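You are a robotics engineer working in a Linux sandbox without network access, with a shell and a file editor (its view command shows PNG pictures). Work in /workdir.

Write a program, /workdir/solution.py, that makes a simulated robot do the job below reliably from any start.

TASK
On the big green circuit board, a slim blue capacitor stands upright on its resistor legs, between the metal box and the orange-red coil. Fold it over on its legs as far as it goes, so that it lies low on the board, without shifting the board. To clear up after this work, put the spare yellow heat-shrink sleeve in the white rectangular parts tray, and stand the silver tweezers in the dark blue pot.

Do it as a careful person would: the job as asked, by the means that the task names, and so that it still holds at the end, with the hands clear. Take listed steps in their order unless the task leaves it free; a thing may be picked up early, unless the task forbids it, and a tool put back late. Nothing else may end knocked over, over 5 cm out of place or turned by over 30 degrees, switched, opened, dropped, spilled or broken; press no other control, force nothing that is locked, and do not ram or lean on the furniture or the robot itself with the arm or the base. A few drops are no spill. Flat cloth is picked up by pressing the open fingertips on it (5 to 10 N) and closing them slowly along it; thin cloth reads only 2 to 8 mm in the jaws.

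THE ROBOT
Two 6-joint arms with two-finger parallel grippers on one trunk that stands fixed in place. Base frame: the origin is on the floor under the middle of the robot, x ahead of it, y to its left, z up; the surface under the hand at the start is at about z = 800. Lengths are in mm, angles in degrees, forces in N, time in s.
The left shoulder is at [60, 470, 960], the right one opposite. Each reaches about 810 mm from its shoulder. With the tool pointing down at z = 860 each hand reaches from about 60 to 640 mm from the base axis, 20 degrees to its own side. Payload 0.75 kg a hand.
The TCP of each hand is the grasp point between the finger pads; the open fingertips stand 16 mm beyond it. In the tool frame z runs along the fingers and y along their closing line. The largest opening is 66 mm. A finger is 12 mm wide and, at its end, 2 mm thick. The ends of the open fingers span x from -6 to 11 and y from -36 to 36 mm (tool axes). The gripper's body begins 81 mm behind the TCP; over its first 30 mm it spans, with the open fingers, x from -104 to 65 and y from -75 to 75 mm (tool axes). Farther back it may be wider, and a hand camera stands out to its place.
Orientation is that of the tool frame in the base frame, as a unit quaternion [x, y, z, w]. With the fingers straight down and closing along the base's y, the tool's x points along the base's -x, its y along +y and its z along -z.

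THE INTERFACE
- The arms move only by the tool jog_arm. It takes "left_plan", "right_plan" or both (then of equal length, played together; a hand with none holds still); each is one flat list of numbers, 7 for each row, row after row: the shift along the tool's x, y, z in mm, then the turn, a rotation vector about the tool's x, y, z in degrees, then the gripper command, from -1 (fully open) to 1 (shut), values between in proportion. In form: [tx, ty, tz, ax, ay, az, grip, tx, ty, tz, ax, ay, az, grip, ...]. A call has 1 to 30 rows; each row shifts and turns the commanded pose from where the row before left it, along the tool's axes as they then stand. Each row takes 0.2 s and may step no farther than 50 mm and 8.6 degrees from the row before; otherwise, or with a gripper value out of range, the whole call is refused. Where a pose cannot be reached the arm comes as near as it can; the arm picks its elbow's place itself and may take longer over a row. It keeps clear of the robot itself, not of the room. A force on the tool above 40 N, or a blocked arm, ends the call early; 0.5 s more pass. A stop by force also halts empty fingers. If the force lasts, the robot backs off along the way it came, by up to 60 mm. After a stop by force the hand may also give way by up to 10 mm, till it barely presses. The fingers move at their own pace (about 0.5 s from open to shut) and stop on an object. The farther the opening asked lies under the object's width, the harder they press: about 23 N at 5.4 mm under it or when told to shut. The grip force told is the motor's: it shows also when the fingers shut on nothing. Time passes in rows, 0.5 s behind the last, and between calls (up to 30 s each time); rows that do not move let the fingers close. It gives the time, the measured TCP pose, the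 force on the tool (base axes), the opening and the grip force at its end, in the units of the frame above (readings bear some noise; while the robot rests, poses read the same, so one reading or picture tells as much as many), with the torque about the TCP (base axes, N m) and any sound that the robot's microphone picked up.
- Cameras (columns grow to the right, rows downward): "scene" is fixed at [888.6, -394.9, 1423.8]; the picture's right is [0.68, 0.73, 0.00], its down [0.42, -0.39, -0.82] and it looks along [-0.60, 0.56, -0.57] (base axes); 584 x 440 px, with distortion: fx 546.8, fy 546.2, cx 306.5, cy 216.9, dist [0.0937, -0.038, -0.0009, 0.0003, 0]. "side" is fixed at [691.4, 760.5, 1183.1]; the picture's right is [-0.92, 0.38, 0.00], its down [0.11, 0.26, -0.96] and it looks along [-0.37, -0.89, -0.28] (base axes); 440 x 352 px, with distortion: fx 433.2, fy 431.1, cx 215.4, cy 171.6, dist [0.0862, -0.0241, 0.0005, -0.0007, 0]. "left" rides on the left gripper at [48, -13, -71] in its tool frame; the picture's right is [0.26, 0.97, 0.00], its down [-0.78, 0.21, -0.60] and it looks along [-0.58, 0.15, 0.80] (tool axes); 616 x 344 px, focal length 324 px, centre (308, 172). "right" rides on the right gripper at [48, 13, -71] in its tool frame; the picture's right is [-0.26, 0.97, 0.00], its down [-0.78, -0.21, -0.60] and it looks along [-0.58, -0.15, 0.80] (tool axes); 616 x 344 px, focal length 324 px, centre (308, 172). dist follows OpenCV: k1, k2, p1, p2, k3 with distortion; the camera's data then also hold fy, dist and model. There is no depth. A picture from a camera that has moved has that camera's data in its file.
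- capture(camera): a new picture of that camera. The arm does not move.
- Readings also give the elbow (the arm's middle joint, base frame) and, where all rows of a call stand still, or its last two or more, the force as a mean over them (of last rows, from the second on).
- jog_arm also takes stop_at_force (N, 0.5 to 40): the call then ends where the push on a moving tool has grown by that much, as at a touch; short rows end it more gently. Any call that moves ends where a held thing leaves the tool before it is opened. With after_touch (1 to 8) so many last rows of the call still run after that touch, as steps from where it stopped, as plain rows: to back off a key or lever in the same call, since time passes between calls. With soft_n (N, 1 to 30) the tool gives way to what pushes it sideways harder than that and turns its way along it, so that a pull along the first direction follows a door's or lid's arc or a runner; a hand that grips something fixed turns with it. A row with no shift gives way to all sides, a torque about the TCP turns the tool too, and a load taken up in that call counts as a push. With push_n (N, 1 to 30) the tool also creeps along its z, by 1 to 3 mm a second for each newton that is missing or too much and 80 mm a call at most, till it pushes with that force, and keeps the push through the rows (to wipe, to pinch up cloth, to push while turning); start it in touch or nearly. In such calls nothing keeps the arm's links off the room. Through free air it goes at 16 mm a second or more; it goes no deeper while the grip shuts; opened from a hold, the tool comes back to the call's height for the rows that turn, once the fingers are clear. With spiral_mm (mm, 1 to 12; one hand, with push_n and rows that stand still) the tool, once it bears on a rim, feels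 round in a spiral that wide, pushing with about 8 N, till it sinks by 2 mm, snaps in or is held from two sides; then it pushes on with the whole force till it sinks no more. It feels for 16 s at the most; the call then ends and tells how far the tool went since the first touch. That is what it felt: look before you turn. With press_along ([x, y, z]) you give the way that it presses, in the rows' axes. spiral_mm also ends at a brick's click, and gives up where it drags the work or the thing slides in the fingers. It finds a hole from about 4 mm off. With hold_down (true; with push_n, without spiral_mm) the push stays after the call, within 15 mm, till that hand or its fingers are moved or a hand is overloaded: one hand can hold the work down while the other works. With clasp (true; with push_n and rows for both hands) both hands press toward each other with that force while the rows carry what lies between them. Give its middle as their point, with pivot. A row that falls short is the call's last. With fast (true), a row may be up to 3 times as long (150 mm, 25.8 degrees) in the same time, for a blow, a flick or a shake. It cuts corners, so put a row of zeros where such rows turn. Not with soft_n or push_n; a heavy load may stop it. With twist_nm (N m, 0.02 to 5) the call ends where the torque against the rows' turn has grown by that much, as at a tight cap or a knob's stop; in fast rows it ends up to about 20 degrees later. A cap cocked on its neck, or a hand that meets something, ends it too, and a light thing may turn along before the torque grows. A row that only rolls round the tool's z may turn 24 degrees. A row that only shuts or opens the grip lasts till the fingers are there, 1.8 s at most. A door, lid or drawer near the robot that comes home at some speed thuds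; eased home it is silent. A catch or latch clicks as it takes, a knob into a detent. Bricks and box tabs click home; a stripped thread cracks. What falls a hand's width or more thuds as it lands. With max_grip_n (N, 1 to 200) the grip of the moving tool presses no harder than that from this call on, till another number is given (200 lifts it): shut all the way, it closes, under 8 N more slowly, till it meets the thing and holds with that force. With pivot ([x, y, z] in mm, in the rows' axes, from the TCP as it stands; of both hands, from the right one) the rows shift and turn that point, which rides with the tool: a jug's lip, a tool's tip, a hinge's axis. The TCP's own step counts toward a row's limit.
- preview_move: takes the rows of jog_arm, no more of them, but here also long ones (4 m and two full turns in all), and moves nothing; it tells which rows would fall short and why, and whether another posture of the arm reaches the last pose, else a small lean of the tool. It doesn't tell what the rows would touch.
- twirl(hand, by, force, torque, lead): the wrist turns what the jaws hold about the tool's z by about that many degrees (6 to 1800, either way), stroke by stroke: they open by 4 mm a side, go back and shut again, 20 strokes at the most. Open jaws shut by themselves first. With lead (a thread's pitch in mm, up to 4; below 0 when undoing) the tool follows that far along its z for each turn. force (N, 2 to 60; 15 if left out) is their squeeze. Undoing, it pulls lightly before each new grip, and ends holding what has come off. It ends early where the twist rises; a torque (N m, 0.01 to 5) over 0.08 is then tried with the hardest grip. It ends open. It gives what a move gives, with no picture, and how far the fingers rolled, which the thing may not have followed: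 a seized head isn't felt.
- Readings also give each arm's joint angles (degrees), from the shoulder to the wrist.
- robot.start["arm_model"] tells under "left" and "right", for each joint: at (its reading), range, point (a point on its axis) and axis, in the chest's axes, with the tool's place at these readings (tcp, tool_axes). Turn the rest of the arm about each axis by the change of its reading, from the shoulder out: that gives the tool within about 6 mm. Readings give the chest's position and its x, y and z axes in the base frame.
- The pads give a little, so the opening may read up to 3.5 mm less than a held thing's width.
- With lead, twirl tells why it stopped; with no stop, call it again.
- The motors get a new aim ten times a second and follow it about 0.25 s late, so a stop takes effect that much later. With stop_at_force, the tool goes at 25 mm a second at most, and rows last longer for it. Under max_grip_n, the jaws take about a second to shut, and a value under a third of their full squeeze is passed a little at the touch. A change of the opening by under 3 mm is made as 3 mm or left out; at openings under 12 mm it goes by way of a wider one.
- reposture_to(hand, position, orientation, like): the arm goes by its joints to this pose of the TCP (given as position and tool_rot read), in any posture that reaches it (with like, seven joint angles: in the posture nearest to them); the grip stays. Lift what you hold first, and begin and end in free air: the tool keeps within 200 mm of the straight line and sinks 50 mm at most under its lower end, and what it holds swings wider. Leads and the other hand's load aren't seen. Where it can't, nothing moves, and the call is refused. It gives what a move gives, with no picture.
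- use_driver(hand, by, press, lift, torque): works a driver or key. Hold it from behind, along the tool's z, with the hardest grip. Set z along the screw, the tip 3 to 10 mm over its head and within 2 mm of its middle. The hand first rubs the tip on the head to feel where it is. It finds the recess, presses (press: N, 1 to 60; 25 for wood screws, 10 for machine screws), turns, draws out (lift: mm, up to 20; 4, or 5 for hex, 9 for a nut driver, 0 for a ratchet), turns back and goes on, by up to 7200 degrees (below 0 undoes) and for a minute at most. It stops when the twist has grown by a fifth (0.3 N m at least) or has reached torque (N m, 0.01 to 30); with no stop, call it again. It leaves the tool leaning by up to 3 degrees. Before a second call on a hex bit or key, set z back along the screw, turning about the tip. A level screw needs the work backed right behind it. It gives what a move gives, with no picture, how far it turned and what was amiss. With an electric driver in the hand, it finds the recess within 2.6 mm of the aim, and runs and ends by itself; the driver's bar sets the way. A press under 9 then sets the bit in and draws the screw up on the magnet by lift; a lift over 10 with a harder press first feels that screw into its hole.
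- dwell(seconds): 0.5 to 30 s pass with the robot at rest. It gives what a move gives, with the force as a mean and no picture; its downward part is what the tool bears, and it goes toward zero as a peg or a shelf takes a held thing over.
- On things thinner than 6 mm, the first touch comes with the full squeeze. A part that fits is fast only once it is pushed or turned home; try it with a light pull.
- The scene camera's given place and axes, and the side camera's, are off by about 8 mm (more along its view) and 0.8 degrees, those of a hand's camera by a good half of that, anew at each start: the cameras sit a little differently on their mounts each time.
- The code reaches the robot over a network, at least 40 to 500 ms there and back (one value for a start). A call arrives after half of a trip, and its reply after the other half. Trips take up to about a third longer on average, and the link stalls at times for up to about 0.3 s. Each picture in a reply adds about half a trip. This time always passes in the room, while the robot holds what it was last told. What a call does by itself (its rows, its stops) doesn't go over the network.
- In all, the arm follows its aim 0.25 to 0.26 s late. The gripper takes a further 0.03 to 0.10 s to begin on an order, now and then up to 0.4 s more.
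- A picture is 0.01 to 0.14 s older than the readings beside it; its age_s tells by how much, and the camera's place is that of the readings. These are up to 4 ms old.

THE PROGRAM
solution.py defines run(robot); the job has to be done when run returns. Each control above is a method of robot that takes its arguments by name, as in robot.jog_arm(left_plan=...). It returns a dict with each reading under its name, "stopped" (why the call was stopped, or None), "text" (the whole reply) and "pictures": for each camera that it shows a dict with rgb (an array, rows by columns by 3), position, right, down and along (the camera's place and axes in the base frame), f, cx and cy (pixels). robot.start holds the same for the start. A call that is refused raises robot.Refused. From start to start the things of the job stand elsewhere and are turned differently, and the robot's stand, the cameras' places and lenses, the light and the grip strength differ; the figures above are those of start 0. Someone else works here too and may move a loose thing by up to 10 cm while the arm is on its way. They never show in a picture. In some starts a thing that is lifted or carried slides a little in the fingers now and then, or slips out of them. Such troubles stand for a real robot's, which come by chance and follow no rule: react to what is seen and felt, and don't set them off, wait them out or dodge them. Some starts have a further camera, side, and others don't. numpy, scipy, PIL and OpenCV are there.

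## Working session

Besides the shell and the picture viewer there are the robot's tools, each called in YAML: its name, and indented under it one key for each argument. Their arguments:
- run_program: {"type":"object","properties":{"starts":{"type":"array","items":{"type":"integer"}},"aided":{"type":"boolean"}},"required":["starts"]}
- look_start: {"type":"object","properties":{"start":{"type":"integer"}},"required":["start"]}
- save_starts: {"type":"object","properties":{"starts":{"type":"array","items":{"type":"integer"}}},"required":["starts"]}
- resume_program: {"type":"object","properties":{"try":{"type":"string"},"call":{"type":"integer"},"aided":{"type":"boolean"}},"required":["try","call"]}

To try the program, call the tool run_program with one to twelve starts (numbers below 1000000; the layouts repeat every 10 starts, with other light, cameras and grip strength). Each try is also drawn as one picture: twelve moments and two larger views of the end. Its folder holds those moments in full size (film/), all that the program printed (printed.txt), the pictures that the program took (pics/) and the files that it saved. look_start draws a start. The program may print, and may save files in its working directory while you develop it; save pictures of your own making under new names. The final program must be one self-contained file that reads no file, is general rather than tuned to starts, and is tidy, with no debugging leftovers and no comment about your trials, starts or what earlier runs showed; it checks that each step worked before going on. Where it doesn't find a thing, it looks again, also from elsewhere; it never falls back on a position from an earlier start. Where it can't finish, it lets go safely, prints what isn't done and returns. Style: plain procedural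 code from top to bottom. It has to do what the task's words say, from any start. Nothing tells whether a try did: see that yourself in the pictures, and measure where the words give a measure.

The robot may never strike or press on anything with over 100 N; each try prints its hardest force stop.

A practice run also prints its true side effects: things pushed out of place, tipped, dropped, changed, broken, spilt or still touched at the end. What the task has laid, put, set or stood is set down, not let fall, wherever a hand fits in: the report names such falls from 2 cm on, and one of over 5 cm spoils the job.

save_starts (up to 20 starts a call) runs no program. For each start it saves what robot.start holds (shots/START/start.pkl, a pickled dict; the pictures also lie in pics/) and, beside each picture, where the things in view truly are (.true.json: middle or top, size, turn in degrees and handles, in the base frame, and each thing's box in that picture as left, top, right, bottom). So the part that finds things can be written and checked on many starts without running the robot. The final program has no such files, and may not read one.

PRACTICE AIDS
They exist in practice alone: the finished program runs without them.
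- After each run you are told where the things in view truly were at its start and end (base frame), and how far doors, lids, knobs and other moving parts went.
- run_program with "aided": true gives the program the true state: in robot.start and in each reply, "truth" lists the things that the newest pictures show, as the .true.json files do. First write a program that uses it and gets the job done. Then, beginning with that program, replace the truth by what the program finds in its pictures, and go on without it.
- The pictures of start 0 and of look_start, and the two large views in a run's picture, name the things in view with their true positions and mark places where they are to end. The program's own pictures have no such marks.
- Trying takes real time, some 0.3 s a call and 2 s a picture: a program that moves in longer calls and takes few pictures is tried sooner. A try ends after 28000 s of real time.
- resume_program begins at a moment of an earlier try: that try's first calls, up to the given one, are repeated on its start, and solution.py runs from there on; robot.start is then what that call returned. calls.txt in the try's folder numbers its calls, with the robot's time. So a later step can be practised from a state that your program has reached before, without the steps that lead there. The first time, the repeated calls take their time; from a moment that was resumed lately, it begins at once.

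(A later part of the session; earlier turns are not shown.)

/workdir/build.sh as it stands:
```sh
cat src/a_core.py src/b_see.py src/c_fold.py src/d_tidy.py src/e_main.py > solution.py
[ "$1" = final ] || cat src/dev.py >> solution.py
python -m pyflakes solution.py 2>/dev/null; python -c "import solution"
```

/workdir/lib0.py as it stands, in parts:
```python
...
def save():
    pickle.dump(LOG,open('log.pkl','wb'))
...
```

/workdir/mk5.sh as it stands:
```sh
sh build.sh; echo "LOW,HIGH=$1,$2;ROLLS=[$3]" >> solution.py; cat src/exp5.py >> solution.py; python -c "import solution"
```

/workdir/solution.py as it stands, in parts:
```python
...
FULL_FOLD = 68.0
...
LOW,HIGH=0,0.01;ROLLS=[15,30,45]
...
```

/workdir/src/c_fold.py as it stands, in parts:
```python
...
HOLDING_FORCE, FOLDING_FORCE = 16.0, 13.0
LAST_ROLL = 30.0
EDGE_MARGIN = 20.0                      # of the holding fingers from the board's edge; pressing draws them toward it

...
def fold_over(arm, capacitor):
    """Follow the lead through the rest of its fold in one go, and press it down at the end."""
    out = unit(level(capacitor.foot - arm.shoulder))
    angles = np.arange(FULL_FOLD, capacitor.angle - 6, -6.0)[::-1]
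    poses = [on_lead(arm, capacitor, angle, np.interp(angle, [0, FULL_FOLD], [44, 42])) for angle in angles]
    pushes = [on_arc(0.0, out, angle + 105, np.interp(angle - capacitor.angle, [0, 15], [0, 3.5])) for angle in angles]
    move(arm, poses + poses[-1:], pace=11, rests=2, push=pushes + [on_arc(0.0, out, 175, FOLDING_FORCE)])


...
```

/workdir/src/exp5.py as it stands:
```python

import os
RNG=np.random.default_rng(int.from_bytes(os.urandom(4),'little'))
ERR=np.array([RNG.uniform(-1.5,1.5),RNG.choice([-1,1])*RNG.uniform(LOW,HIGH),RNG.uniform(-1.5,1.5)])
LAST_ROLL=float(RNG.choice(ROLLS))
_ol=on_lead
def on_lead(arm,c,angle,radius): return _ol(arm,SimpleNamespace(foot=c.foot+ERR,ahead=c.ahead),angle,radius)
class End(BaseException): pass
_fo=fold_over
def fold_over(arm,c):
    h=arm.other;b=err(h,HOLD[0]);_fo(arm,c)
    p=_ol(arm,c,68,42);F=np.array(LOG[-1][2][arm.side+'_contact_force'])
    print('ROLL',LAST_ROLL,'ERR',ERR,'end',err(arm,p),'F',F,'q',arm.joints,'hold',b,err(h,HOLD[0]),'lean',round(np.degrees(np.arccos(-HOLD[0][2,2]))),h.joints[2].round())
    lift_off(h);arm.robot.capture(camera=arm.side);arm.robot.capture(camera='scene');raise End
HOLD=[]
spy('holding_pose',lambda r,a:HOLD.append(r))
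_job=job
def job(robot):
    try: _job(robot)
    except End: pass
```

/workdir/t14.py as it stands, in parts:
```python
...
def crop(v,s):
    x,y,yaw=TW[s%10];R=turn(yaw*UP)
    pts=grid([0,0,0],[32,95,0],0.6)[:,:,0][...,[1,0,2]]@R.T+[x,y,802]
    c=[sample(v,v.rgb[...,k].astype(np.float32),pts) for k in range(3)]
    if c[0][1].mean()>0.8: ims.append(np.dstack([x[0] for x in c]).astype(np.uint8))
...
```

run_program:
  starts: [522,527,532,537,542,547,552,557]

```text
start 522: the program ran to its end; ended at 121 s after 54 calls; force stops 0; side effects: main board is still touched; audio stack is still touched; picture: runs/075_start522/film.png
truly, at the start (base frame, mm): upright blue capacitor middle [663.0, 111.0, 824.0], turned to -0.0 degrees (shut 0.0, open 68.0); wide heat-shrink sleeve middle [410.0, 220.0, 803.0], turned -90.0 degrees; white parts tray top [380.0, 100.0, 803.0], turned -90.0 degrees; curved tweezers middle [403.0, -45.0, 801.0], turned 18.0 degrees; tool pot middle [406.0, -245.0, 840.0], turned -177.0 degrees; tweezers leaf middle [404.0, -45.0, 805.0], turned to 5.0 degrees (shut 5.0, open 0.0); cement resistor middle [362.0, 100.0, 806.0], turned -96.0 degrees; cement resistor middle [386.0, 100.0, 806.0], turned -82.0 degrees; white parts tray middle [380.0, 100.0, 807.0], turned -90.0 degrees; two-amp ceramic fuse middle [410.0, 86.0, 806.0], turned -70.0 degrees; wide heat-shrink sleeve middle [534.0, -122.0, 805.0], turned -80.0 degrees; one-amp ceramic fuse middle [416.0, 116.0, 806.0], turned -90.0 degrees; thin heat-shrink sleeve middle [538.0, -52.0, 803.0], turned -70.0 degrees; solid-core audio wire middle [580.0, -172.0, 803.0], turned -90.0 degrees; processor chip middle [599.0, -42.0, 811.0], turned -90.0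 degrees; test cartridge middle [546.0, -290.0, 809.0], turned -90.0 degrees
truly, at the end (base frame, mm): upright blue capacitor middle [680.0, 111.0, 813.0], turned to 68.0 degrees (shut 0.0, open 68.0); wide heat-shrink sleeve middle [410.0, 220.0, 803.0], turned -90.0 degrees; white parts tray top [380.0, 100.0, 803.0], turned -90.0 degrees; curved tweezers middle [403.0, -45.0, 801.0], turned 18.0 degrees; tool pot middle [406.0, -245.0, 840.0], turned -177.0 degrees; hue trimmer wheel middle [658.0, 49.0, 810.0], turned to -0.0 degrees (shut -130.0, open 130.0); console circuit board middle [643.0, 29.0, 819.0], turned -90.0 degrees; video chip middle [609.0, 122.0, 811.0], turned -90.0 degrees; phase trimmer wheel middle [636.0, 50.0, 810.0], turned to -0.0 degrees (shut -130.0, open 130.0); processor chip middle [599.0, -42.0, 811.0], turned -90.0 degrees; board power switch middle [612.0, -94.0, 816.0], slid to 0.0 (shut 0.0, open 6.0); ram one memory chip middle [669.0, 15.0, 811.0], turned -90.0 degrees; ram two memory chip middle [649.0, 16.0, 811.0], turned -90.0 degrees; bus buffer chip middle [629.0, 20.0, 811.0], turned -90.0 degrees; reset button middle [649.0, -94.0, 814.0], slid to -0.0 (shut 0.0, open 2.0); wide heat-shrink sleeve middle [534.0, -122.0, 805.0], turned -80.0 degrees
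truly, parts that move: upright blue capacitor turns from 0 (shut) to 68 (open) degrees: -0 at the start, -0 to 68 on the way, 68 at the end; tweezers leaf turns from 5 (shut) to 0 (open) degrees: 5 at the start, 5 to 5 on the way, 5 at the end; board power switch slides from 0 (shut) to 6 (open) mm: 0 at the start, 0 to 0 on the way, 0 at the end; vice screw knob turns from 0 (shut) to 2340 (open) degrees: 0 at the start, 0 to 0 on the way, 0 at the end; phase trimmer wheel turns from -130 (shut) to 130 (open) degrees: -0 at the start, -0 to -0 on the way, -0 at the end; hue trimmer wheel turns from -130 (shut) to 130 (open) degrees: -0 at the start, -0 to -0 on the way, -0 at the end; channel switch slides from 0 (shut) to 5 (open) mm: 0 at the start, 0 to 0 on the way, 0 at the end; reset button slides from 0 (shut) to 2 (open) mm: -0 at the start, -0 to -0 on the way, -0 at the end
ROLL 15.0 ERR [0.9 0.  0.2] end [-4.3 -2.1 -2.4] F [ 9.1 -7.2 13. ] q [ 32.8  64.8  35.9 -18.2  39.4 -35.7] hold [-0.   1.9  2.1] [-0.3  1.8  2. ] lean 28 52.0

start 527: the program ran to its end; ended at 133 s after 53 calls; force stops 0; side effects: main board is still touched; audio stack is still touched; picture: runs/075_start527/film.png
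truly, at the start (base frame, mm): upright blue capacitor middle [663.0, 111.0, 824.0], turned to -0.0 degrees (shut 0.0, open 68.0); wide heat-shrink sleeve middle [410.0, 220.0, 803.0], turned -90.0 degrees; white parts tray top [380.0, 100.0, 803.0], turned -90.0 degrees; curved tweezers middle [299.0, 35.0, 801.0], turned 91.0 degrees; tool pot middle [348.0, -247.0, 840.0], turned 53.0 degrees; tweezers leaf middle [299.0, 35.0, 805.0], turned to 5.0 degrees (shut 5.0, open 0.0); cement resistor middle [362.0, 100.0, 806.0], turned -96.0 degrees; cement resistor middle [386.0, 100.0, 806.0], turned -82.0 degrees; white parts tray middle [380.0, 100.0, 807.0], turned -90.0 degrees; two-amp ceramic fuse middle [410.0, 86.0, 806.0], turned -70.0 degrees; one-amp ceramic fuse middle [416.0, 116.0, 806.0], turned -90.0 degrees; thin heat-shrink sleeve middle [538.0, -52.0, 803.0], turned -70.0 degrees; wide heat-shrink sleeve middle [534.0, -122.0, 805.0], turned -80.0 degrees; processor chip middle [599.0, -42.0, 811.0], turned -90.0 degrees; solid-core audio wire middle [580.0, -172.0, 803.0], turned -90.0 degrees; board power switch middle [612.0, -94.0, 816.0], slid to 0.0 (shut 0.0, open 6.0)
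truly, at the end (base frame, mm): upright blue capacitor middle [680.0, 111.0, 813.0], turned to 68.0 degrees (shut 0.0, open 68.0); wide heat-shrink sleeve middle [410.0, 220.0, 803.0], turned -90.0 degrees; white parts tray top [380.0, 100.0, 803.0], turned -90.0 degrees; curved tweezers middle [299.0, 35.0, 801.0], turned 91.0 degrees; tool pot middle [348.0, -247.0, 840.0], turned 53.0 degrees; channel switch middle [726.0, 110.0, 810.0], slid to 0.0 (shut 0.0, open 5.0); hue trimmer wheel middle [658.0, 49.0, 810.0], turned to -0.0 degrees (shut -130.0, open 130.0); console circuit board middle [642.0, 29.0, 819.0], turned -90.0 degrees; video chip middle [609.0, 122.0, 811.0], turned -90.0 degrees; phase trimmer wheel middle [636.0, 50.0, 810.0], turned to -0.0 degrees (shut -130.0, open 130.0); processor chip middle [599.0, -42.0, 811.0], turned -90.0 degrees; board power switch middle [611.0, -94.0, 816.0], slid to 0.0 (shut 0.0, open 6.0); ram one memory chip middle [668.0, 15.0, 811.0], turned -90.0 degrees; ram two memory chip middle [649.0, 15.0, 811.0], turned -90.0 degrees; bus buffer chip middle [629.0, 19.0, 811.0], turned -90.0 degrees; reset button middle [648.0, -94.0, 814.0], slid to -0.0 (shut 0.0, open 2.0)
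truly, parts that move: upright blue capacitor turns from 0 (shut) to 68 (open) degrees: -0 at the start, -0 to 68 on the way, 68 at the end; tweezers leaf turns from 5 (shut) to 0 (open) degrees: 5 at the start, 5 to 5 on the way, 5 at the end; board power switch slides from 0 (shut) to 6 (open) mm: 0 at the start, 0 to 0 on the way, 0 at the end; phase trimmer wheel turns from -130 (shut) to 130 (open) degrees: -0 at the start, -0 to -0 on the way, -0 at the end; hue trimmer wheel turns from -130 (shut) to 130 (open) degrees: -0 at the start, -0 to -0 on the way, -0 at the end; channel switch slides from 0 (shut) to 5 (open) mm: 0 at the start, 0 to 0 on the way, 0 at the end; reset button slides from 0 (shut) to 2 (open) mm: -0 at the start, -0 to -0 on the way, -0 at the end
ROLL 30.0 ERR [-0.7 -0.  -0.7] end [-7.4 -2.7 -4.2] F [-2.6  2.2 15.8] q [ 34.5  64.7  36.6 -22.3  38.9 -19. ] hold [-1.9 -0.1  3.5] [-2.4 -0.6  3.2] lean 30 52.0

start 532: the program ran to its end; ended at 213 s after 80 calls; force stops 1, the hardest at 40 N; side effects: main board is still touched; audio stack is still touched; picture: runs/075_start532/film.png
truly, at the start (base frame, mm): upright blue capacitor middle [663.0, 111.0, 824.0], turned to -0.0 degrees (shut 0.0, open 68.0); wide heat-shrink sleeve middle [410.0, 220.0, 803.0], turned -90.0 degrees; white parts tray top [380.0, 100.0, 803.0], turned -90.0 degrees; curved tweezers middle [403.0, -45.0, 801.0], turned 18.0 degrees; tool pot middle [406.0, -245.0, 840.0], turned -177.0 degrees; cement resistor middle [362.0, 100.0, 806.0], turned -96.0 degrees; cement resistor middle [386.0, 100.0, 806.0], turned -82.0 degrees; white parts tray middle [380.0, 100.0, 807.0], turned -90.0 degrees; one-amp ceramic fuse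 middle [416.0, 116.0, 806.0], turned -90.0 degrees; two-amp ceramic fuse middle [410.0, 86.0, 806.0], turned -70.0 degrees; tweezers leaf middle [404.0, -45.0, 805.0], turned to 5.0 degrees (shut 5.0, open 0.0); wide heat-shrink sleeve middle [534.0, -122.0, 805.0], turned -80.0 degrees; thin heat-shrink sleeve middle [538.0, -52.0, 803.0], turned -70.0 degrees; video chip middle [609.0, 122.0, 811.0], turned -90.0 degrees; solid-core audio wire middle [580.0, -172.0, 803.0], turned -90.0 degrees; flux brush middle [559.0, 345.0, 807.0], turned -28.0 degrees
truly, at the end (base frame, mm): upright blue capacitor middle [680.0, 111.0, 813.0], turned to 68.0 degrees (shut 0.0, open 68.0); wide heat-shrink sleeve middle [410.0, 220.0, 803.0], turned -90.0 degrees; white parts tray top [380.0, 100.0, 803.0], turned -90.0 degrees; curved tweezers middle [403.0, -45.0, 801.0], turned 18.0 degrees; tool pot middle [406.0, -245.0, 840.0], turned -177.0 degrees; channel switch middle [726.0, 110.0, 810.0], slid to 0.0 (shut 0.0, open 5.0); hue trimmer wheel middle [658.0, 49.0, 810.0], turned to -0.0 degrees (shut -130.0, open 130.0); console circuit board middle [642.0, 29.0, 819.0], turned -90.0 degrees; video chip middle [609.0, 122.0, 811.0], turned -90.0 degrees; phase trimmer wheel middle [636.0, 49.0, 810.0], turned to -0.0 degrees (shut -130.0, open 130.0); processor chip middle [599.0, -42.0, 811.0], turned -90.0 degrees; board power switch middle [611.0, -94.0, 816.0], slid to 0.0 (shut 0.0, open 6.0); ram one memory chip middle [668.0, 15.0, 811.0], turned -90.0 degrees; ram two memory chip middle [649.0, 15.0, 811.0], turned -90.0 degrees; bus buffer chip middle [629.0, 19.0, 811.0], turned -90.0 degrees; reset button middle [648.0, -94.0, 814.0], slid to -0.0 (shut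 0.0, open 2.0)
truly, parts that move: upright blue capacitor turns from 0 (shut) to 68 (open) degrees: -0 at the start, -0 to 68 on the way, 68 at the end; tweezers leaf turns from 5 (shut) to 0 (open) degrees: 5 at the start, 5 to 5 on the way, 5 at the end; phase trimmer wheel turns from -130 (shut) to 130 (open) degrees: -0 at the start, -0 to -0 on the way, -0 at the end; hue trimmer wheel turns from -130 (shut) to 130 (open) degrees: -0 at the start, -0 to -0 on the way, -0 at the end; channel switch slides from 0 (shut) to 5 (open) mm: 0 at the start, 0 to 0 on the way, 0 at the end; board power switch slides from 0 (shut) to 6 (open) mm: 0 at the start, 0 to 0.1 on the way, 0 at the end; reset button slides from 0 (shut) to 2 (open) mm: -0 at the start, -0 to -0 on the way, -0 at the end
49 STOP right stopped in row 8 (right hand): the force on the tool passed its limit 
60 angle 2.0 None
ROLL 15.0 ERR [ 1.3  0.  -0. ] end [-4.  -1.5 -4.9] F [-11.3   8.   14.3] q [ 32.9  65.1  35.3 -18.1  40.  -37. ] hold [ 0.8 -0.9  2. ] [ 0.2 -1.6  1.8] lean 26 50.0

start 537: the program ran to its end; ended at 119 s after 53 calls; force stops 0; side effects: main board is still touched; picture: runs/075_start537/film.png
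truly, at the start (base frame, mm): upright blue capacitor middle [663.0, 111.0, 824.0], turned to -0.0 degrees (shut 0.0, open 68.0); wide heat-shrink sleeve middle [410.0, 220.0, 803.0], turned -90.0 degrees; white parts tray top [380.0, 100.0, 803.0], turned -90.0 degrees; curved tweezers middle [299.0, 35.0, 801.0], turned 91.0 degrees; tool pot middle [348.0, -247.0, 840.0], turned 53.0 degrees; cement resistor middle [362.0, 100.0, 806.0], turned -96.0 degrees; cement resistor middle [386.0, 100.0, 806.0], turned -82.0 degrees; white parts tray middle [380.0, 100.0, 807.0], turned -90.0 degrees; one-amp ceramic fuse middle [416.0, 116.0, 806.0], turned -90.0 degrees; two-amp ceramic fuse middle [410.0, 86.0, 806.0], turned -70.0 degrees; tweezers leaf middle [299.0, 35.0, 805.0], turned to 5.0 degrees (shut 5.0, open 0.0); wide heat-shrink sleeve middle [534.0, -122.0, 805.0], turned -80.0 degrees; thin heat-shrink sleeve middle [538.0, -52.0, 803.0], turned -70.0 degrees; video chip middle [609.0, 122.0, 811.0], turned -90.0 degrees; flux brush middle [559.0, 345.0, 807.0], turned -28.0 degrees; solid-core audio wire middle [580.0, -172.0, 803.0], turned -90.0 degrees
truly, at the end (base frame, mm): upright blue capacitor middle [680.0, 111.0, 814.0], turned to 64.0 degrees (shut 0.0, open 68.0); wide heat-shrink sleeve middle [410.0, 220.0, 803.0], turned -90.0 degrees; white parts tray top [380.0, 100.0, 803.0], turned -90.0 degrees; curved tweezers middle [299.0, 35.0, 801.0], turned 91.0 degrees; tool pot middle [348.0, -247.0, 840.0], turned 53.0 degrees; channel switch middle [726.0, 110.0, 810.0], slid to 0.0 (shut 0.0, open 5.0); hue trimmer wheel middle [658.0, 49.0, 810.0], turned to -0.0 degrees (shut -130.0, open 130.0); console circuit board middle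 [642.0, 29.0, 819.0], turned -90.0 degrees; video chip middle [609.0, 122.0, 811.0], turned -90.0 degrees; phase trimmer wheel middle [636.0, 49.0, 810.0], turned to -0.0 degrees (shut -130.0, open 130.0); processor chip middle [599.0, -42.0, 811.0], turned -90.0 degrees; board power switch middle [612.0, -94.0, 816.0], slid to 0.1 (shut 0.0, open 6.0); thin heat-shrink sleeve middle [538.0, -52.0, 803.0], turned -70.0 degrees; ram one memory chip middle [669.0, 15.0, 811.0], turned -90.0 degrees; ram two memory chip middle [649.0, 15.0, 811.0], turned -90.0 degrees; bus buffer chip middle [629.0, 19.0, 811.0], turned -90.0 degrees
truly, parts that move: upright blue capacitor turns from 0 (shut) to 68 (open) degrees: -0 at the start, -0 to 64 on the way, 64 at the end; tweezers leaf turns from 5 (shut) to 0 (open) degrees: 5 at the start, 5 to 5 on the way, 5 at the end; phase trimmer wheel turns from -130 (shut) to 130 (open) degrees: -0 at the start, -0 to -0 on the way, -0 at the end; hue trimmer wheel turns from -130 (shut) to 130 (open) degrees: -0 at the start, -0 to -0 on the way, -0 at the end; channel switch slides from 0 (shut) to 5 (open) mm: 0 at the start, 0 to 0 on the way, 0 at the end; board power switch slides from 0 (shut) to 6 (open) mm: 0 at the start, 0 to 0.1 on the way, 0.1 at the end; reset button slides from 0 (shut) to 2 (open) mm: -0 at the start, -0 to -0 on the way, -0 at the end
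ROLL 45.0 ERR [ 0.5  0.  -0.1] end [-2.4 -1.5  0.2] F [ 2.4 -1.5 11.8] q [ 33.9  64.5  35.9 -20.5  38.8  -6.4] hold [-3.  -1.4  2.2] [-3.5 -2.1  1.9] lean 30 52.0

start 542: the program ran to its end; ended at 118 s after 53 calls; force stops 0; side effects: main board is still touched; audio stack is still touched; picture: runs/075_start542/film.png
truly, at the start (base frame, mm): upright blue capacitor middle [663.0, 111.0, 824.0], turned to -0.0 degrees (shut 0.0, open 68.0); wide heat-shrink sleeve middle [410.0, 220.0, 803.0], turned -90.0 degrees; white parts tray top [380.0, 100.0, 803.0], turned -90.0 degrees; curved tweezers middle [403.0, -45.0, 801.0], turned 18.0 degrees; tool pot middle [406.0, -245.0, 840.0], turned -177.0 degrees; tweezers leaf middle [404.0, -45.0, 805.0], turned to 5.0 degrees (shut 5.0, open 0.0); cement resistor middle [362.0, 100.0, 806.0], turned -96.0 degrees; cement resistor middle [386.0, 100.0, 806.0], turned -82.0 degrees; white parts tray middle [380.0, 100.0, 807.0], turned -90.0 degrees; one-amp ceramic fuse middle [416.0, 116.0, 806.0], turned -90.0 degrees; two-amp ceramic fuse middle [410.0, 86.0, 806.0], turned -70.0 degrees; wide heat-shrink sleeve middle [534.0, -122.0, 805.0], turned -80.0 degrees; thin heat-shrink sleeve middle [538.0, -52.0, 803.0], turned -70.0 degrees; solid-core audio wire middle [580.0, -172.0, 803.0], turned -90.0 degrees; processor chip middle [599.0, -42.0, 811.0], turned -90.0 degrees; board power switch middle [612.0, -94.0, 816.0], slid to 0.0 (shut 0.0, open 6.0)
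truly, at the end (base frame, mm): upright blue capacitor middle [680.0, 111.0, 813.0], turned to 67.5 degrees (shut 0.0, open 68.0); wide heat-shrink sleeve middle [410.0, 220.0, 803.0], turned -90.0 degrees; white parts tray top [380.0, 100.0, 803.0], turned -90.0 degrees; curved tweezers middle [403.0, -45.0, 801.0], turned 18.0 degrees; tool pot middle [406.0, -245.0, 840.0], turned -177.0 degrees; hue trimmer wheel middle [658.0, 49.0, 810.0], turned to -0.0 degrees (shut -130.0, open 130.0); console circuit board middle [642.0, 29.0, 819.0], turned -90.0 degrees; video chip middle [609.0, 122.0, 811.0], turned -90.0 degrees; phase trimmer wheel middle [636.0, 49.0, 810.0], turned to -0.0 degrees (shut -130.0, open 130.0); processor chip middle [599.0, -42.0, 811.0], turned -90.0 degrees; board power switch middle [612.0, -94.0, 816.0], slid to 0.1 (shut 0.0, open 6.0); ram one memory chip middle [669.0, 15.0, 811.0], turned -90.0 degrees; ram two memory chip middle [649.0, 15.0, 811.0], turned -90.0 degrees; bus buffer chip middle [629.0, 19.0, 811.0], turned -90.0 degrees; reset button middle [649.0, -94.0, 814.0], slid to -0.0 (shut 0.0, open 2.0); wide heat-shrink sleeve middle [534.0, -122.0, 805.0], turned -80.0 degrees
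truly, parts that move: upright blue capacitor turns from 0 (shut) to 68 (open) degrees: -0 at the start, -0 to 67.5 on the way, 67.5 at the end; tweezers leaf turns from 5 (shut) to 0 (open) degrees: 5 at the start, 5 to 5 on the way, 5 at the end; board power switch slides from 0 (shut) to 6 (open) mm: 0 at the start, 0 to 0.1 on the way, 0.1 at the end; phase trimmer wheel turns from -130 (shut) to 130 (open) degrees: -0 at the start, -0 to -0 on the way, -0 at the end; hue trimmer wheel turns from -130 (shut) to 130 (open) degrees: -0 at the start, -0 to -0 on the way, -0 at the end; channel switch slides from 0 (shut) to 5 (open) mm: 0 at the start, 0 to 0 on the way, 0 at the end; reset button slides from 0 (shut) to 2 (open) mm: -0 at the start, -0 to -0 on the way, -0 at the end
ROLL 45.0 ERR [ 0.9  0.  -0. ] end [-4.1 -3.  -1.4] F [ 16.3 -11.7  16.1] q [ 32.8  65.   35.1 -17.7  40.   -7.2] hold [-0.5  0.4  1.4] [-0.8  0.2  1.2] lean 26 49.0

start 547: the program ran to its end; ended at 122 s after 53 calls; force stops 1, the hardest at 40 N; side effects: main board is still touched; picture: runs/075_start547/film.png
truly, at the start (base frame, mm): upright blue capacitor middle [663.0, 111.0, 824.0], turned to -0.0 degrees (shut 0.0, open 68.0); wide heat-shrink sleeve middle [410.0, 220.0, 803.0], turned -90.0 degrees; white parts tray top [380.0, 100.0, 803.0], turned -90.0 degrees; curved tweezers middle [299.0, 35.0, 801.0], turned 91.0 degrees; tool pot middle [348.0, -247.0, 840.0], turned 53.0 degrees; tweezers leaf middle [299.0, 35.0, 805.0], turned to 5.0 degrees (shut 5.0, open 0.0); cement resistor middle [362.0, 100.0, 806.0], turned -96.0 degrees; cement resistor middle [386.0, 100.0, 806.0], turned -82.0 degrees; white parts tray middle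 [380.0, 100.0, 807.0], turned -90.0 degrees; one-amp ceramic fuse middle [416.0, 116.0, 806.0], turned -90.0 degrees; two-amp ceramic fuse middle [410.0, 86.0, 806.0], turned -70.0 degrees; wide heat-shrink sleeve middle [534.0, -122.0, 805.0], turned -80.0 degrees; thin heat-shrink sleeve middle [538.0, -52.0, 803.0], turned -70.0 degrees; solid-core audio wire middle [580.0, -172.0, 803.0], turned -90.0 degrees; processor chip middle [599.0, -42.0, 811.0], turned -90.0 degrees; board power switch middle [612.0, -94.0, 816.0], slid to 0.0 (shut 0.0, open 6.0)
truly, at the end (base frame, mm): upright blue capacitor middle [676.0, 111.0, 818.0], turned to 47.6 degrees (shut 0.0, open 68.0); wide heat-shrink sleeve middle [410.0, 220.0, 803.0], turned -90.0 degrees; white parts tray top [380.0, 100.0, 803.0], turned -90.0 degrees; curved tweezers middle [299.0, 35.0, 801.0], turned 91.0 degrees; tool pot middle [348.0, -247.0, 840.0], turned 53.0 degrees; hue trimmer wheel middle [657.0, 49.0, 810.0], turned to 0.0 degrees (shut -130.0, open 130.0); console circuit board middle [642.0, 28.0, 819.0], turned -90.0 degrees; phase trimmer wheel middle [635.0, 49.0, 810.0], turned to 0.0 degrees (shut -130.0, open 130.0); video chip middle [608.0, 122.0, 811.0], turned -90.0 degrees; ram one memory chip middle [668.0, 14.0, 811.0], turned -90.0 degrees; processor chip middle [599.0, -42.0, 811.0], turned -90.0 degrees; ram two memory chip middle [648.0, 15.0, 811.0], turned -90.0 degrees; board power switch middle [611.0, -95.0, 816.0], slid to 0.0 (shut 0.0, open 6.0); bus buffer chip middle [628.0, 19.0, 811.0], turned -90.0 degrees; thin heat-shrink sleeve middle [538.0, -52.0, 803.0], turned -70.0 degrees; reset button middle [648.0, -95.0, 814.0], slid to -0.0 (shut 0.0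, open 2.0)
truly, parts that move: upright blue capacitor turns from 0 (shut) to 68 (open) degrees: -0 at the start, -0 to 47.6 on the way, 47.6 at the end; tweezers leaf turns from 5 (shut) to 0 (open) degrees: 5 at the start, 5 to 5 on the way, 5 at the end; board power switch slides from 0 (shut) to 6 (open) mm: 0 at the start, 0 to 0 on the way, 0 at the end; phase trimmer wheel turns from -130 (shut) to 130 (open) degrees: -0 at the start, -0 to -0 on the way, 0 at the end; hue trimmer wheel turns from -130 (shut) to 130 (open) degrees: -0 at the start, -0 to -0 on the way, 0 at the end; channel switch slides from 0 (shut) to 5 (open) mm: 0 at the start, 0 to 0 on the way, 0 at the end; reset button slides from 0 (shut) to 2 (open) mm: -0 at the start, -0 to -0 on the way, -0 at the end
50 STOP left stopped in row 19 (left hand): the force on the tool passed its limit 
ROLL 30.0 ERR [-0.7 -0.  -0.3] end [ -8.5 -12.9  -1.1] F [-8.4  6.  -0.5] q [ 35.1  65.6  34.8 -21.6  38.6 -20.8] hold [-4.1 -2.4  4. ] [-4.7 -2.7  4. ] lean 30 51.0

start 552: the program ran to its end; ended at 122 s after 55 calls; force stops 0; side effects: audio stack is still touched; main board is still touched; picture: runs/075_start552/film.png
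truly, at the start (base frame, mm): upright blue capacitor middle [663.0, 111.0, 824.0], turned to -0.0 degrees (shut 0.0, open 68.0); wide heat-shrink sleeve middle [410.0, 220.0, 803.0], turned -90.0 degrees; white parts tray top [380.0, 100.0, 803.0], turned -90.0 degrees; curved tweezers middle [403.0, -45.0, 801.0], turned 18.0 degrees; tool pot middle [406.0, -245.0, 840.0], turned -177.0 degrees; cement resistor middle [362.0, 100.0, 806.0], turned -96.0 degrees; cement resistor middle [386.0, 100.0, 806.0], turned -82.0 degrees; white parts tray middle [380.0, 100.0, 807.0], turned -90.0 degrees; one-amp ceramic fuse middle [416.0, 116.0, 806.0], turned -90.0 degrees; two-amp ceramic fuse middle [410.0, 86.0, 806.0], turned -70.0 degrees; tweezers leaf middle [404.0, -45.0, 805.0], turned to 5.0 degrees (shut 5.0, open 0.0); wide heat-shrink sleeve middle [534.0, -122.0, 805.0], turned -80.0 degrees; thin heat-shrink sleeve middle [538.0, -52.0, 803.0], turned -70.0 degrees; video chip middle [609.0, 122.0, 811.0], turned -90.0 degrees; solid-core audio wire middle [580.0, -172.0, 803.0], turned -90.0 degrees; flux brush middle [559.0, 345.0, 807.0], turned -28.0 degrees
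truly, at the end (base frame, mm): upright blue capacitor middle [680.0, 111.0, 813.0], turned to 66.5 degrees (shut 0.0, open 68.0); wide heat-shrink sleeve middle [410.0, 220.0, 803.0], turned -90.0 degrees; white parts tray top [380.0, 100.0, 803.0], turned -90.0 degrees; curved tweezers middle [403.0, -45.0, 801.0], turned 18.0 degrees; tool pot middle [406.0, -245.0, 840.0], turned -177.0 degrees; channel switch middle [726.0, 110.0, 810.0], slid to 0.0 (shut 0.0, open 5.0); hue trimmer wheel middle [658.0, 49.0, 810.0], turned to -0.0 degrees (shut -130.0, open 130.0); video chip middle [609.0, 122.0, 811.0], turned -90.0 degrees; console circuit board middle [642.0, 29.0, 819.0], turned -90.0 degrees; phase trimmer wheel middle [636.0, 49.0, 810.0], turned to -0.0 degrees (shut -130.0, open 130.0); processor chip middle [599.0, -42.0, 811.0], turned -90.0 degrees; ram one memory chip middle [668.0, 15.0, 811.0], turned -90.0 degrees; board power switch middle [612.0, -94.0, 816.0], slid to 0.1 (shut 0.0, open 6.0); ram two memory chip middle [649.0, 15.0, 811.0], turned -90.0 degrees; bus buffer chip middle [629.0, 19.0, 811.0], turned -90.0 degrees; reset button middle [649.0, -94.0, 814.0], slid to -0.0 (shut 0.0, open 2.0)
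truly, parts that move: upright blue capacitor turns from 0 (shut) to 68 (open) degrees: -0 at the start, -0 to 66.5 on the way, 66.5 at the end; tweezers leaf turns from 5 (shut) to 0 (open) degrees: 5 at the start, 5 to 5 on the way, 5 at the end; phase trimmer wheel turns from -130 (shut) to 130 (open) degrees: -0 at the start, -0 to -0 on the way, -0 at the end; hue trimmer wheel turns from -130 (shut) to 130 (open) degrees: -0 at the start, -0 to -0 on the way, -0 at the end; channel switch slides from 0 (shut) to 5 (open) mm: 0 at the start, 0 to 0 on the way, 0 at the end; board power switch slides from 0 (shut) to 6 (open) mm: 0 at the start, 0 to 0.1 on the way, 0.1 at the end; reset button slides from 0 (shut) to 2 (open) mm: -0 at the start, -0 to -0 on the way, -0 at the end
ROLL 15.0 ERR [-1.1  0.   1.2] end [-7.3 -1.6 -6.9] F [ 0.1  1.6 13.4] q [ 32.9  63.9  37.3 -17.5  40.  -36.7] hold [-2.6  0.4  2.5] [-3.1  0.2  2.4] lean 28 53.0

start 557: the program ran to its end; ended at 132 s after 53 calls; force stops 0; side effects: audio stack is still touched; main board is still touched; picture: runs/075_start557/film.png
truly, at the start (base frame, mm): upright blue capacitor middle [663.0, 111.0, 824.0], turned to -0.0 degrees (shut 0.0, open 68.0); wide heat-shrink sleeve middle [410.0, 220.0, 803.0], turned -90.0 degrees; white parts tray top [380.0, 100.0, 803.0], turned -90.0 degrees; curved tweezers middle [299.0, 35.0, 801.0], turned 91.0 degrees; tool pot middle [348.0, -247.0, 840.0], turned 53.0 degrees; cement resistor middle [362.0, 100.0, 806.0], turned -96.0 degrees; one-amp ceramic fuse middle [416.0, 116.0, 806.0], turned -90.0 degrees; cement resistor middle [386.0, 100.0, 806.0], turned -82.0 degrees; white parts tray middle [380.0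, 100.0, 807.0], turned -90.0 degrees; two-amp ceramic fuse middle [410.0, 86.0, 806.0], turned -70.0 degrees; tweezers leaf middle [299.0, 35.0, 805.0], turned to 5.0 degrees (shut 5.0, open 0.0); flux brush middle [559.0, 345.0, 807.0], turned -28.0 degrees; video chip middle [609.0, 122.0, 811.0], turned -90.0 degrees; thin heat-shrink sleeve middle [538.0, -52.0, 803.0], turned -70.0 degrees; wide heat-shrink sleeve middle [534.0, -122.0, 805.0], turned -80.0 degrees; phase trimmer wheel middle [636.0, 50.0, 810.0], turned to -0.0 degrees (shut -130.0, open 130.0)
truly, at the end (base frame, mm): upright blue capacitor middle [680.0, 111.0, 813.0], turned to 67.1 degrees (shut 0.0, open 68.0); wide heat-shrink sleeve middle [410.0, 220.0, 803.0], turned -90.0 degrees; white parts tray top [380.0, 100.0, 803.0], turned -90.0 degrees; curved tweezers middle [299.0, 35.0, 801.0], turned 91.0 degrees; tool pot middle [348.0, -247.0, 840.0], turned 53.0 degrees; hue trimmer wheel middle [658.0, 49.0, 810.0], turned to -0.0 degrees (shut -130.0, open 130.0); video chip middle [609.0, 122.0, 811.0], turned -90.0 degrees; console circuit board middle [642.0, 29.0, 819.0], turned -90.0 degrees; phase trimmer wheel middle [636.0, 49.0, 810.0], turned to -0.0 degrees (shut -130.0, open 130.0); processor chip middle [599.0, -42.0, 811.0], turned -90.0 degrees; ram one memory chip middle [668.0, 15.0, 811.0], turned -90.0 degrees; board power switch middle [612.0, -94.0, 816.0], slid to 0.0 (shut 0.0, open 6.0); ram two memory chip middle [649.0, 15.0, 811.0], turned -90.0 degrees; thin heat-shrink sleeve middle [538.0, -52.0, 803.0], turned -70.0 degrees; bus buffer chip middle [629.0, 19.0, 811.0], turned -90.0 degrees; reset button middle [649.0, -94.0, 814.0], slid to -0.0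 (shut 0.0, open 2.0)
truly, parts that move: upright blue capacitor turns from 0 (shut) to 68 (open) degrees: -0 at the start, -0 to 67.1 on the way, 67.1 at the end; tweezers leaf turns from 5 (shut) to 0 (open) degrees: 5 at the start, 5 to 5 on the way, 5 at the end; phase trimmer wheel turns from -130 (shut) to 130 (open) degrees: -0 at the start, -0 to -0 on the way, -0 at the end; hue trimmer wheel turns from -130 (shut) to 130 (open) degrees: -0 at the start, -0 to -0 on the way, -0 at the end; board power switch slides from 0 (shut) to 6 (open) mm: 0 at the start, 0 to 0.1 on the way, 0 at the end; channel switch slides from 0 (shut) to 5 (open) mm: 0 at the start, 0 to 0 on the way, 0 at the end; reset button slides from 0 (shut) to 2 (open) mm: -0 at the start, -0 to -0 on the way, -0 at the end
ROLL 15.0 ERR [-1.2 -0.  -0.2] end [-7.6 -2.2 -5.7] F [-2.5  1.3 11. ] q [ 34.3  65.1  34.8 -19.8  41.7 -35.9] hold [-2.4 -1.7  2.1] [-3.1 -2.1  2. ] lean 30 51.0
```

```bash
cd /workdir && python - <<'E'
from PIL import Image
import glob
W=Image.new('RGB',(1600,1200))
for i,r in enumerate((522,527,532,537,542,547,552,557)):
    f=sorted(glob.glob(f'runs/075_start{r}/pics/*_left.png'))[-1]
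    a=Image.open(f).convert('RGB').crop((220,40,400,175)).resize((533,400),Image.LANCZOS)
    W.paste(a,((i%3)*533,(i//3)*400))
W.save('/tmp/v.png')
E
tail -12 runs/075_start547/calls.txt | cut -c1-200; cat recal.py | head -60; cat endpush.py
```

```text
42 97.2 s jog_arm
43 98.9 s jog_arm
44 105.6 s jog_arm
45 106.6 s jog_arm
46 108.5 s jog_arm
47 110.5 s jog_arm
48 112.8 s jog_arm
49 117.2 s jog_arm
50 119.3 s jog_arm
51 121.0 s jog_arm
52 121.1 s capture
53 121.5 s capture
import sys,pickle,json,glob,os,numpy as np,importlib
from PIL import Image
from types import SimpleNamespace as NS
S=importlib.import_module(os.environ.get('MOD','final_v4'))
np.set_printoptions(precision=2,suppress=True,linewidth=220)
def pic(f):
    p=json.load(open(f[:-4]+'.json'));p['rgb']=np.array(Image.open(f).convert('RGB'));return p
def start_of(n):
    for f in ['shots/%d/start.pkl'%n]:
        if os.path.exists(f): return pickle.load(open(f,'rb'))
    return pickle.load(open(glob.glob('runs/*_start%d/log.pkl'%n)[0],'rb'))[0][0][2]
def hand_views(d,side,arm):
    out=[]
    for f in sorted(glob.glob(d+'/pics/*_%s.png'%side))[1:]:
        p=pic(f);pose=S.given_camera_pose(p)@np.linalg.inv(arm.given_mount)
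        j=S.joints_for(NS(**{**vars(arm),'offsets':np.zeros(6)}),pose)
        if j is not None: arm.joints=j
        v=S.make_view(p,arm);v.file=f;out.append(v)
    return out
def study(d):
    n=int(d.split('start')[1]);rb=NS(start=start_of(n));a=S.make_arm(rb,'left')
    V=hand_views(d,'left',a)
    views=[a.first_view]+V[:4];close=V[4:7]
    S.calibrate(a,views);o1=a.offsets.copy()
    board=S.find_board(views);rough=S.find_capacitor(views,board)
    for v in close: v.hidden=a.fingers
    S.calibrate(a,views+close)
    body,board=S.centre_capacitor(close,rough),S.find_board(views+close)
    foot,ahead=body-S.BODY_HEIGHT*S.UP,np.cross(board.along,S.UP)*np.sign(board.along@(body-board.place))
    cap=NS(foot=foot,ahead=ahead,angle=0,aim=rough,views=close)
    return a,V,cap,board,o1
if __name__=='__main__':
  for d in sys.argv[1:]:
    a,V,cap,board,o1=study('runs/'+d)
    v=V[7];v.hidden=a.fingers;v.pose=S.forward(a,v.joints+a.offsets)[0]@a.mount
    shift=S.line_up(v,cap.views,cap.foot+3*S.UP-12*cap.ahead)
    now=NS(foot=cap.foot+shift,ahead=cap.ahead)
    end=S.on_lead(a,now,68,42);j=S.joints_for(a,end)
    print(d,'off',a.offsets,'mount',a.mount[:3,3]-a.given_mount[:3,3],'foot',cap.foot,'ahead',cap.ahead[:2],'shift',shift[:2],'end true',end[:3,3].round(1),'end read',S.forward(a,j)[0][:3,3].round(1),j.round(1))
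import pickle,sys,glob,numpy as np
from scipy.spatial.transform import Rotation as R
np.set_printoptions(precision=1,suppress=True,linewidth=220)
def tip(r,s): return np.array(r[s+'_position'])+R.from_quat(r[s+'_tool_rot']).as_matrix()@[2.5,0,16.5]
for d in sorted(sum([glob.glob('runs/%s_*'%p) for p in sys.argv[1:]],[])):
    try: LOG,NOTES=pickle.load(open(d+'/log.pkl','rb'))
    except Exception: continue
    J=[(k,kw,r) for k,(n,kw,r) in enumerate(LOG) if n=='jog_arm']
    ang=[n for n in NOTES if n[1]=='angle']
    for (k0,kw0,r0),(k,kw,r) in zip(J,J[1:]):
        if 'right_plan' in kw0 and 'left_plan' in kw and r['left_opening']<1 and r['right_opening']<1 and tip(r,'left')[2]<840 and tip(r,'right')[2]<830:
            a=[n for n in ang if n[0]>k][:1]
            print(d[5:],k,'L0',tip(r0,'left'),'L',tip(r,'left'),'F',np.array(r['left_contact_force']),np.array(r['left_joint angles'])[[1,3,4,5]],'R',tip(r0,'right'),'dR',tip(r,'right')-tip(r0,'right'),a and a[0][2:],'STOP' if r['stopped'] else '')
```

View /tmp/v.png

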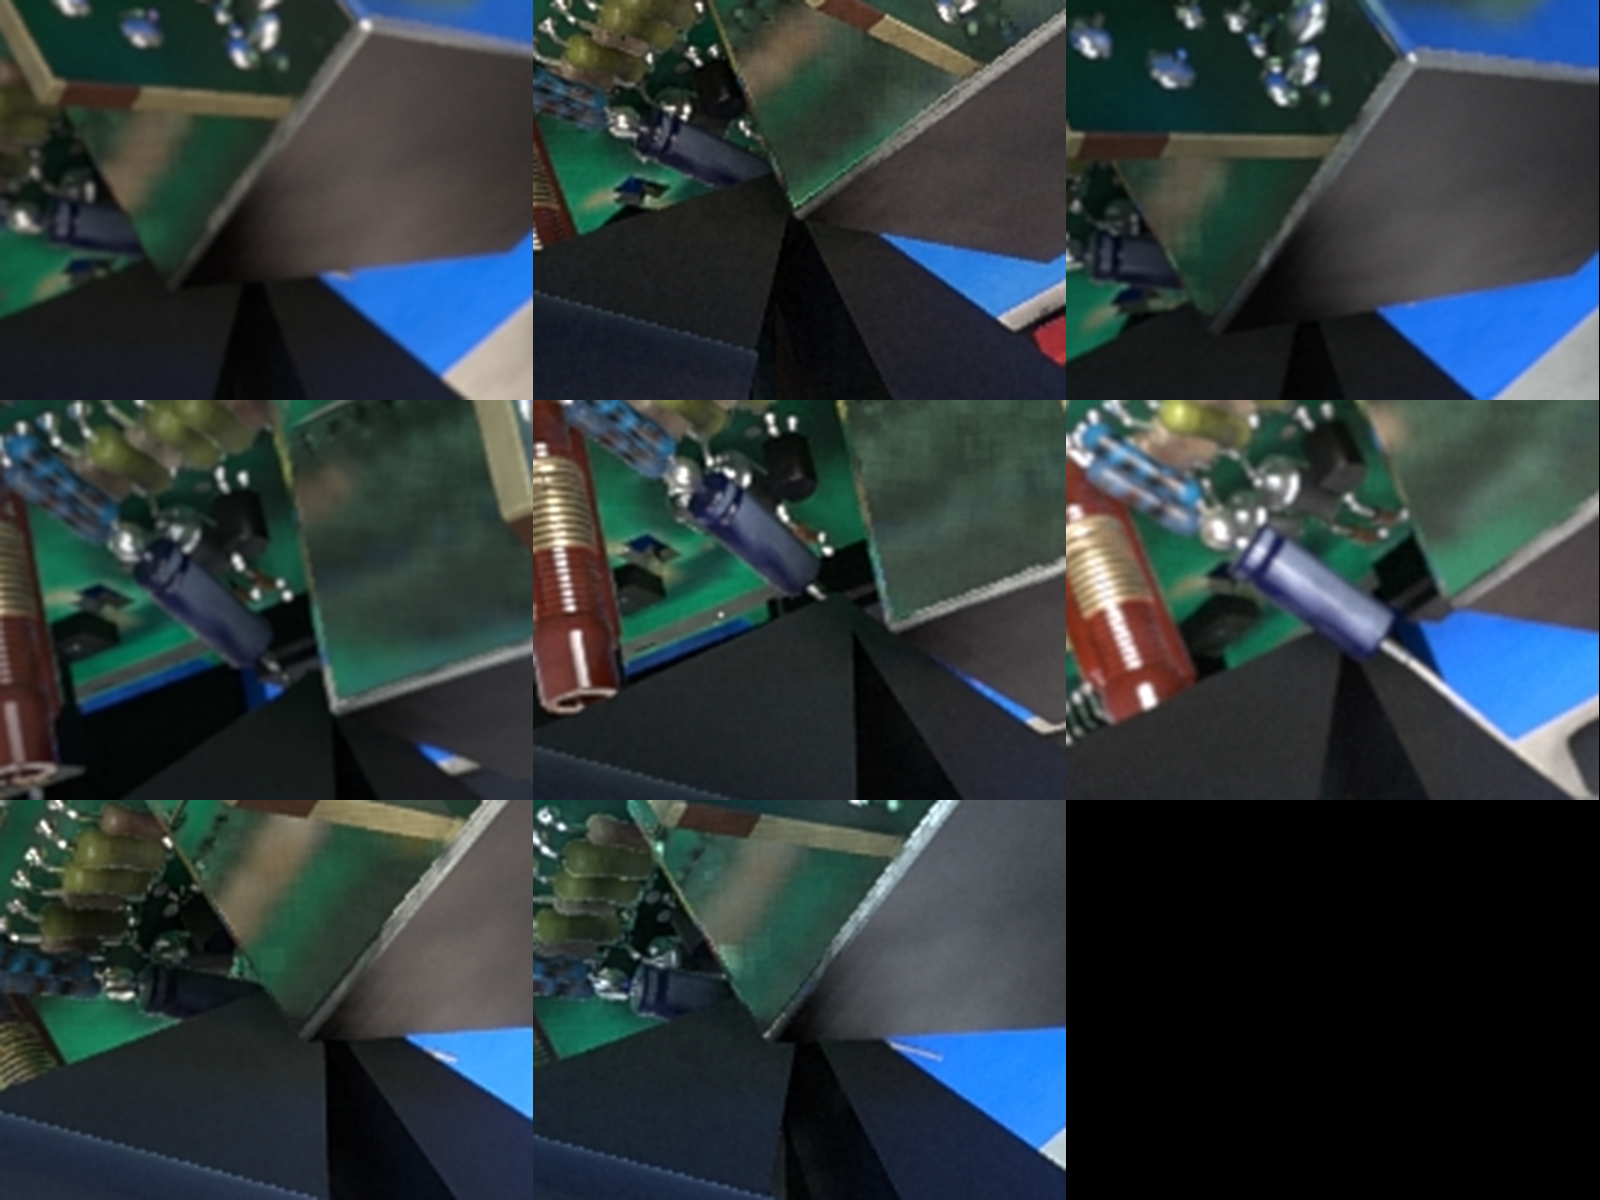

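```bash
cd /workdir && python - <<'E'
s=open('src/c_fold.py').read()
s=s.replace("np.interp(angle, [0, FULL_FOLD], [44, 42])","np.interp(angle, [30, FULL_FOLD], [44, LAST_RADIUS])")
s=s.replace("LAST_ROLL = 30.0\n","LAST_ROLL, LAST_RADIUS = 15.0, 50.0\n")
open('src/c_fold.py','w').write(s)
s=open('src/exp5.py').read()
s=s.replace("LAST_ROLL=float(RNG.choice(ROLLS))","LAST_ROLL=float(RNG.choice(ROLLS));LAST_RADIUS=float(RNG.choice(RADII))").replace("print('ROLL',LAST_ROLL,","print('ROLL',LAST_ROLL,'R',LAST_RADIUS,")
open('src/exp5.py','w').write(s)
open('mk5.sh','w').write('sh build.sh; echo "LOW,HIGH=$1,$2;ROLLS=[$3];RADII=[$4]" >> solution.py; cat src/exp5.py >> solution.py; python -c "import solution"\n')
E
sh mk5.sh 0 0.01 15 49,53
```

```text
(no output)
```

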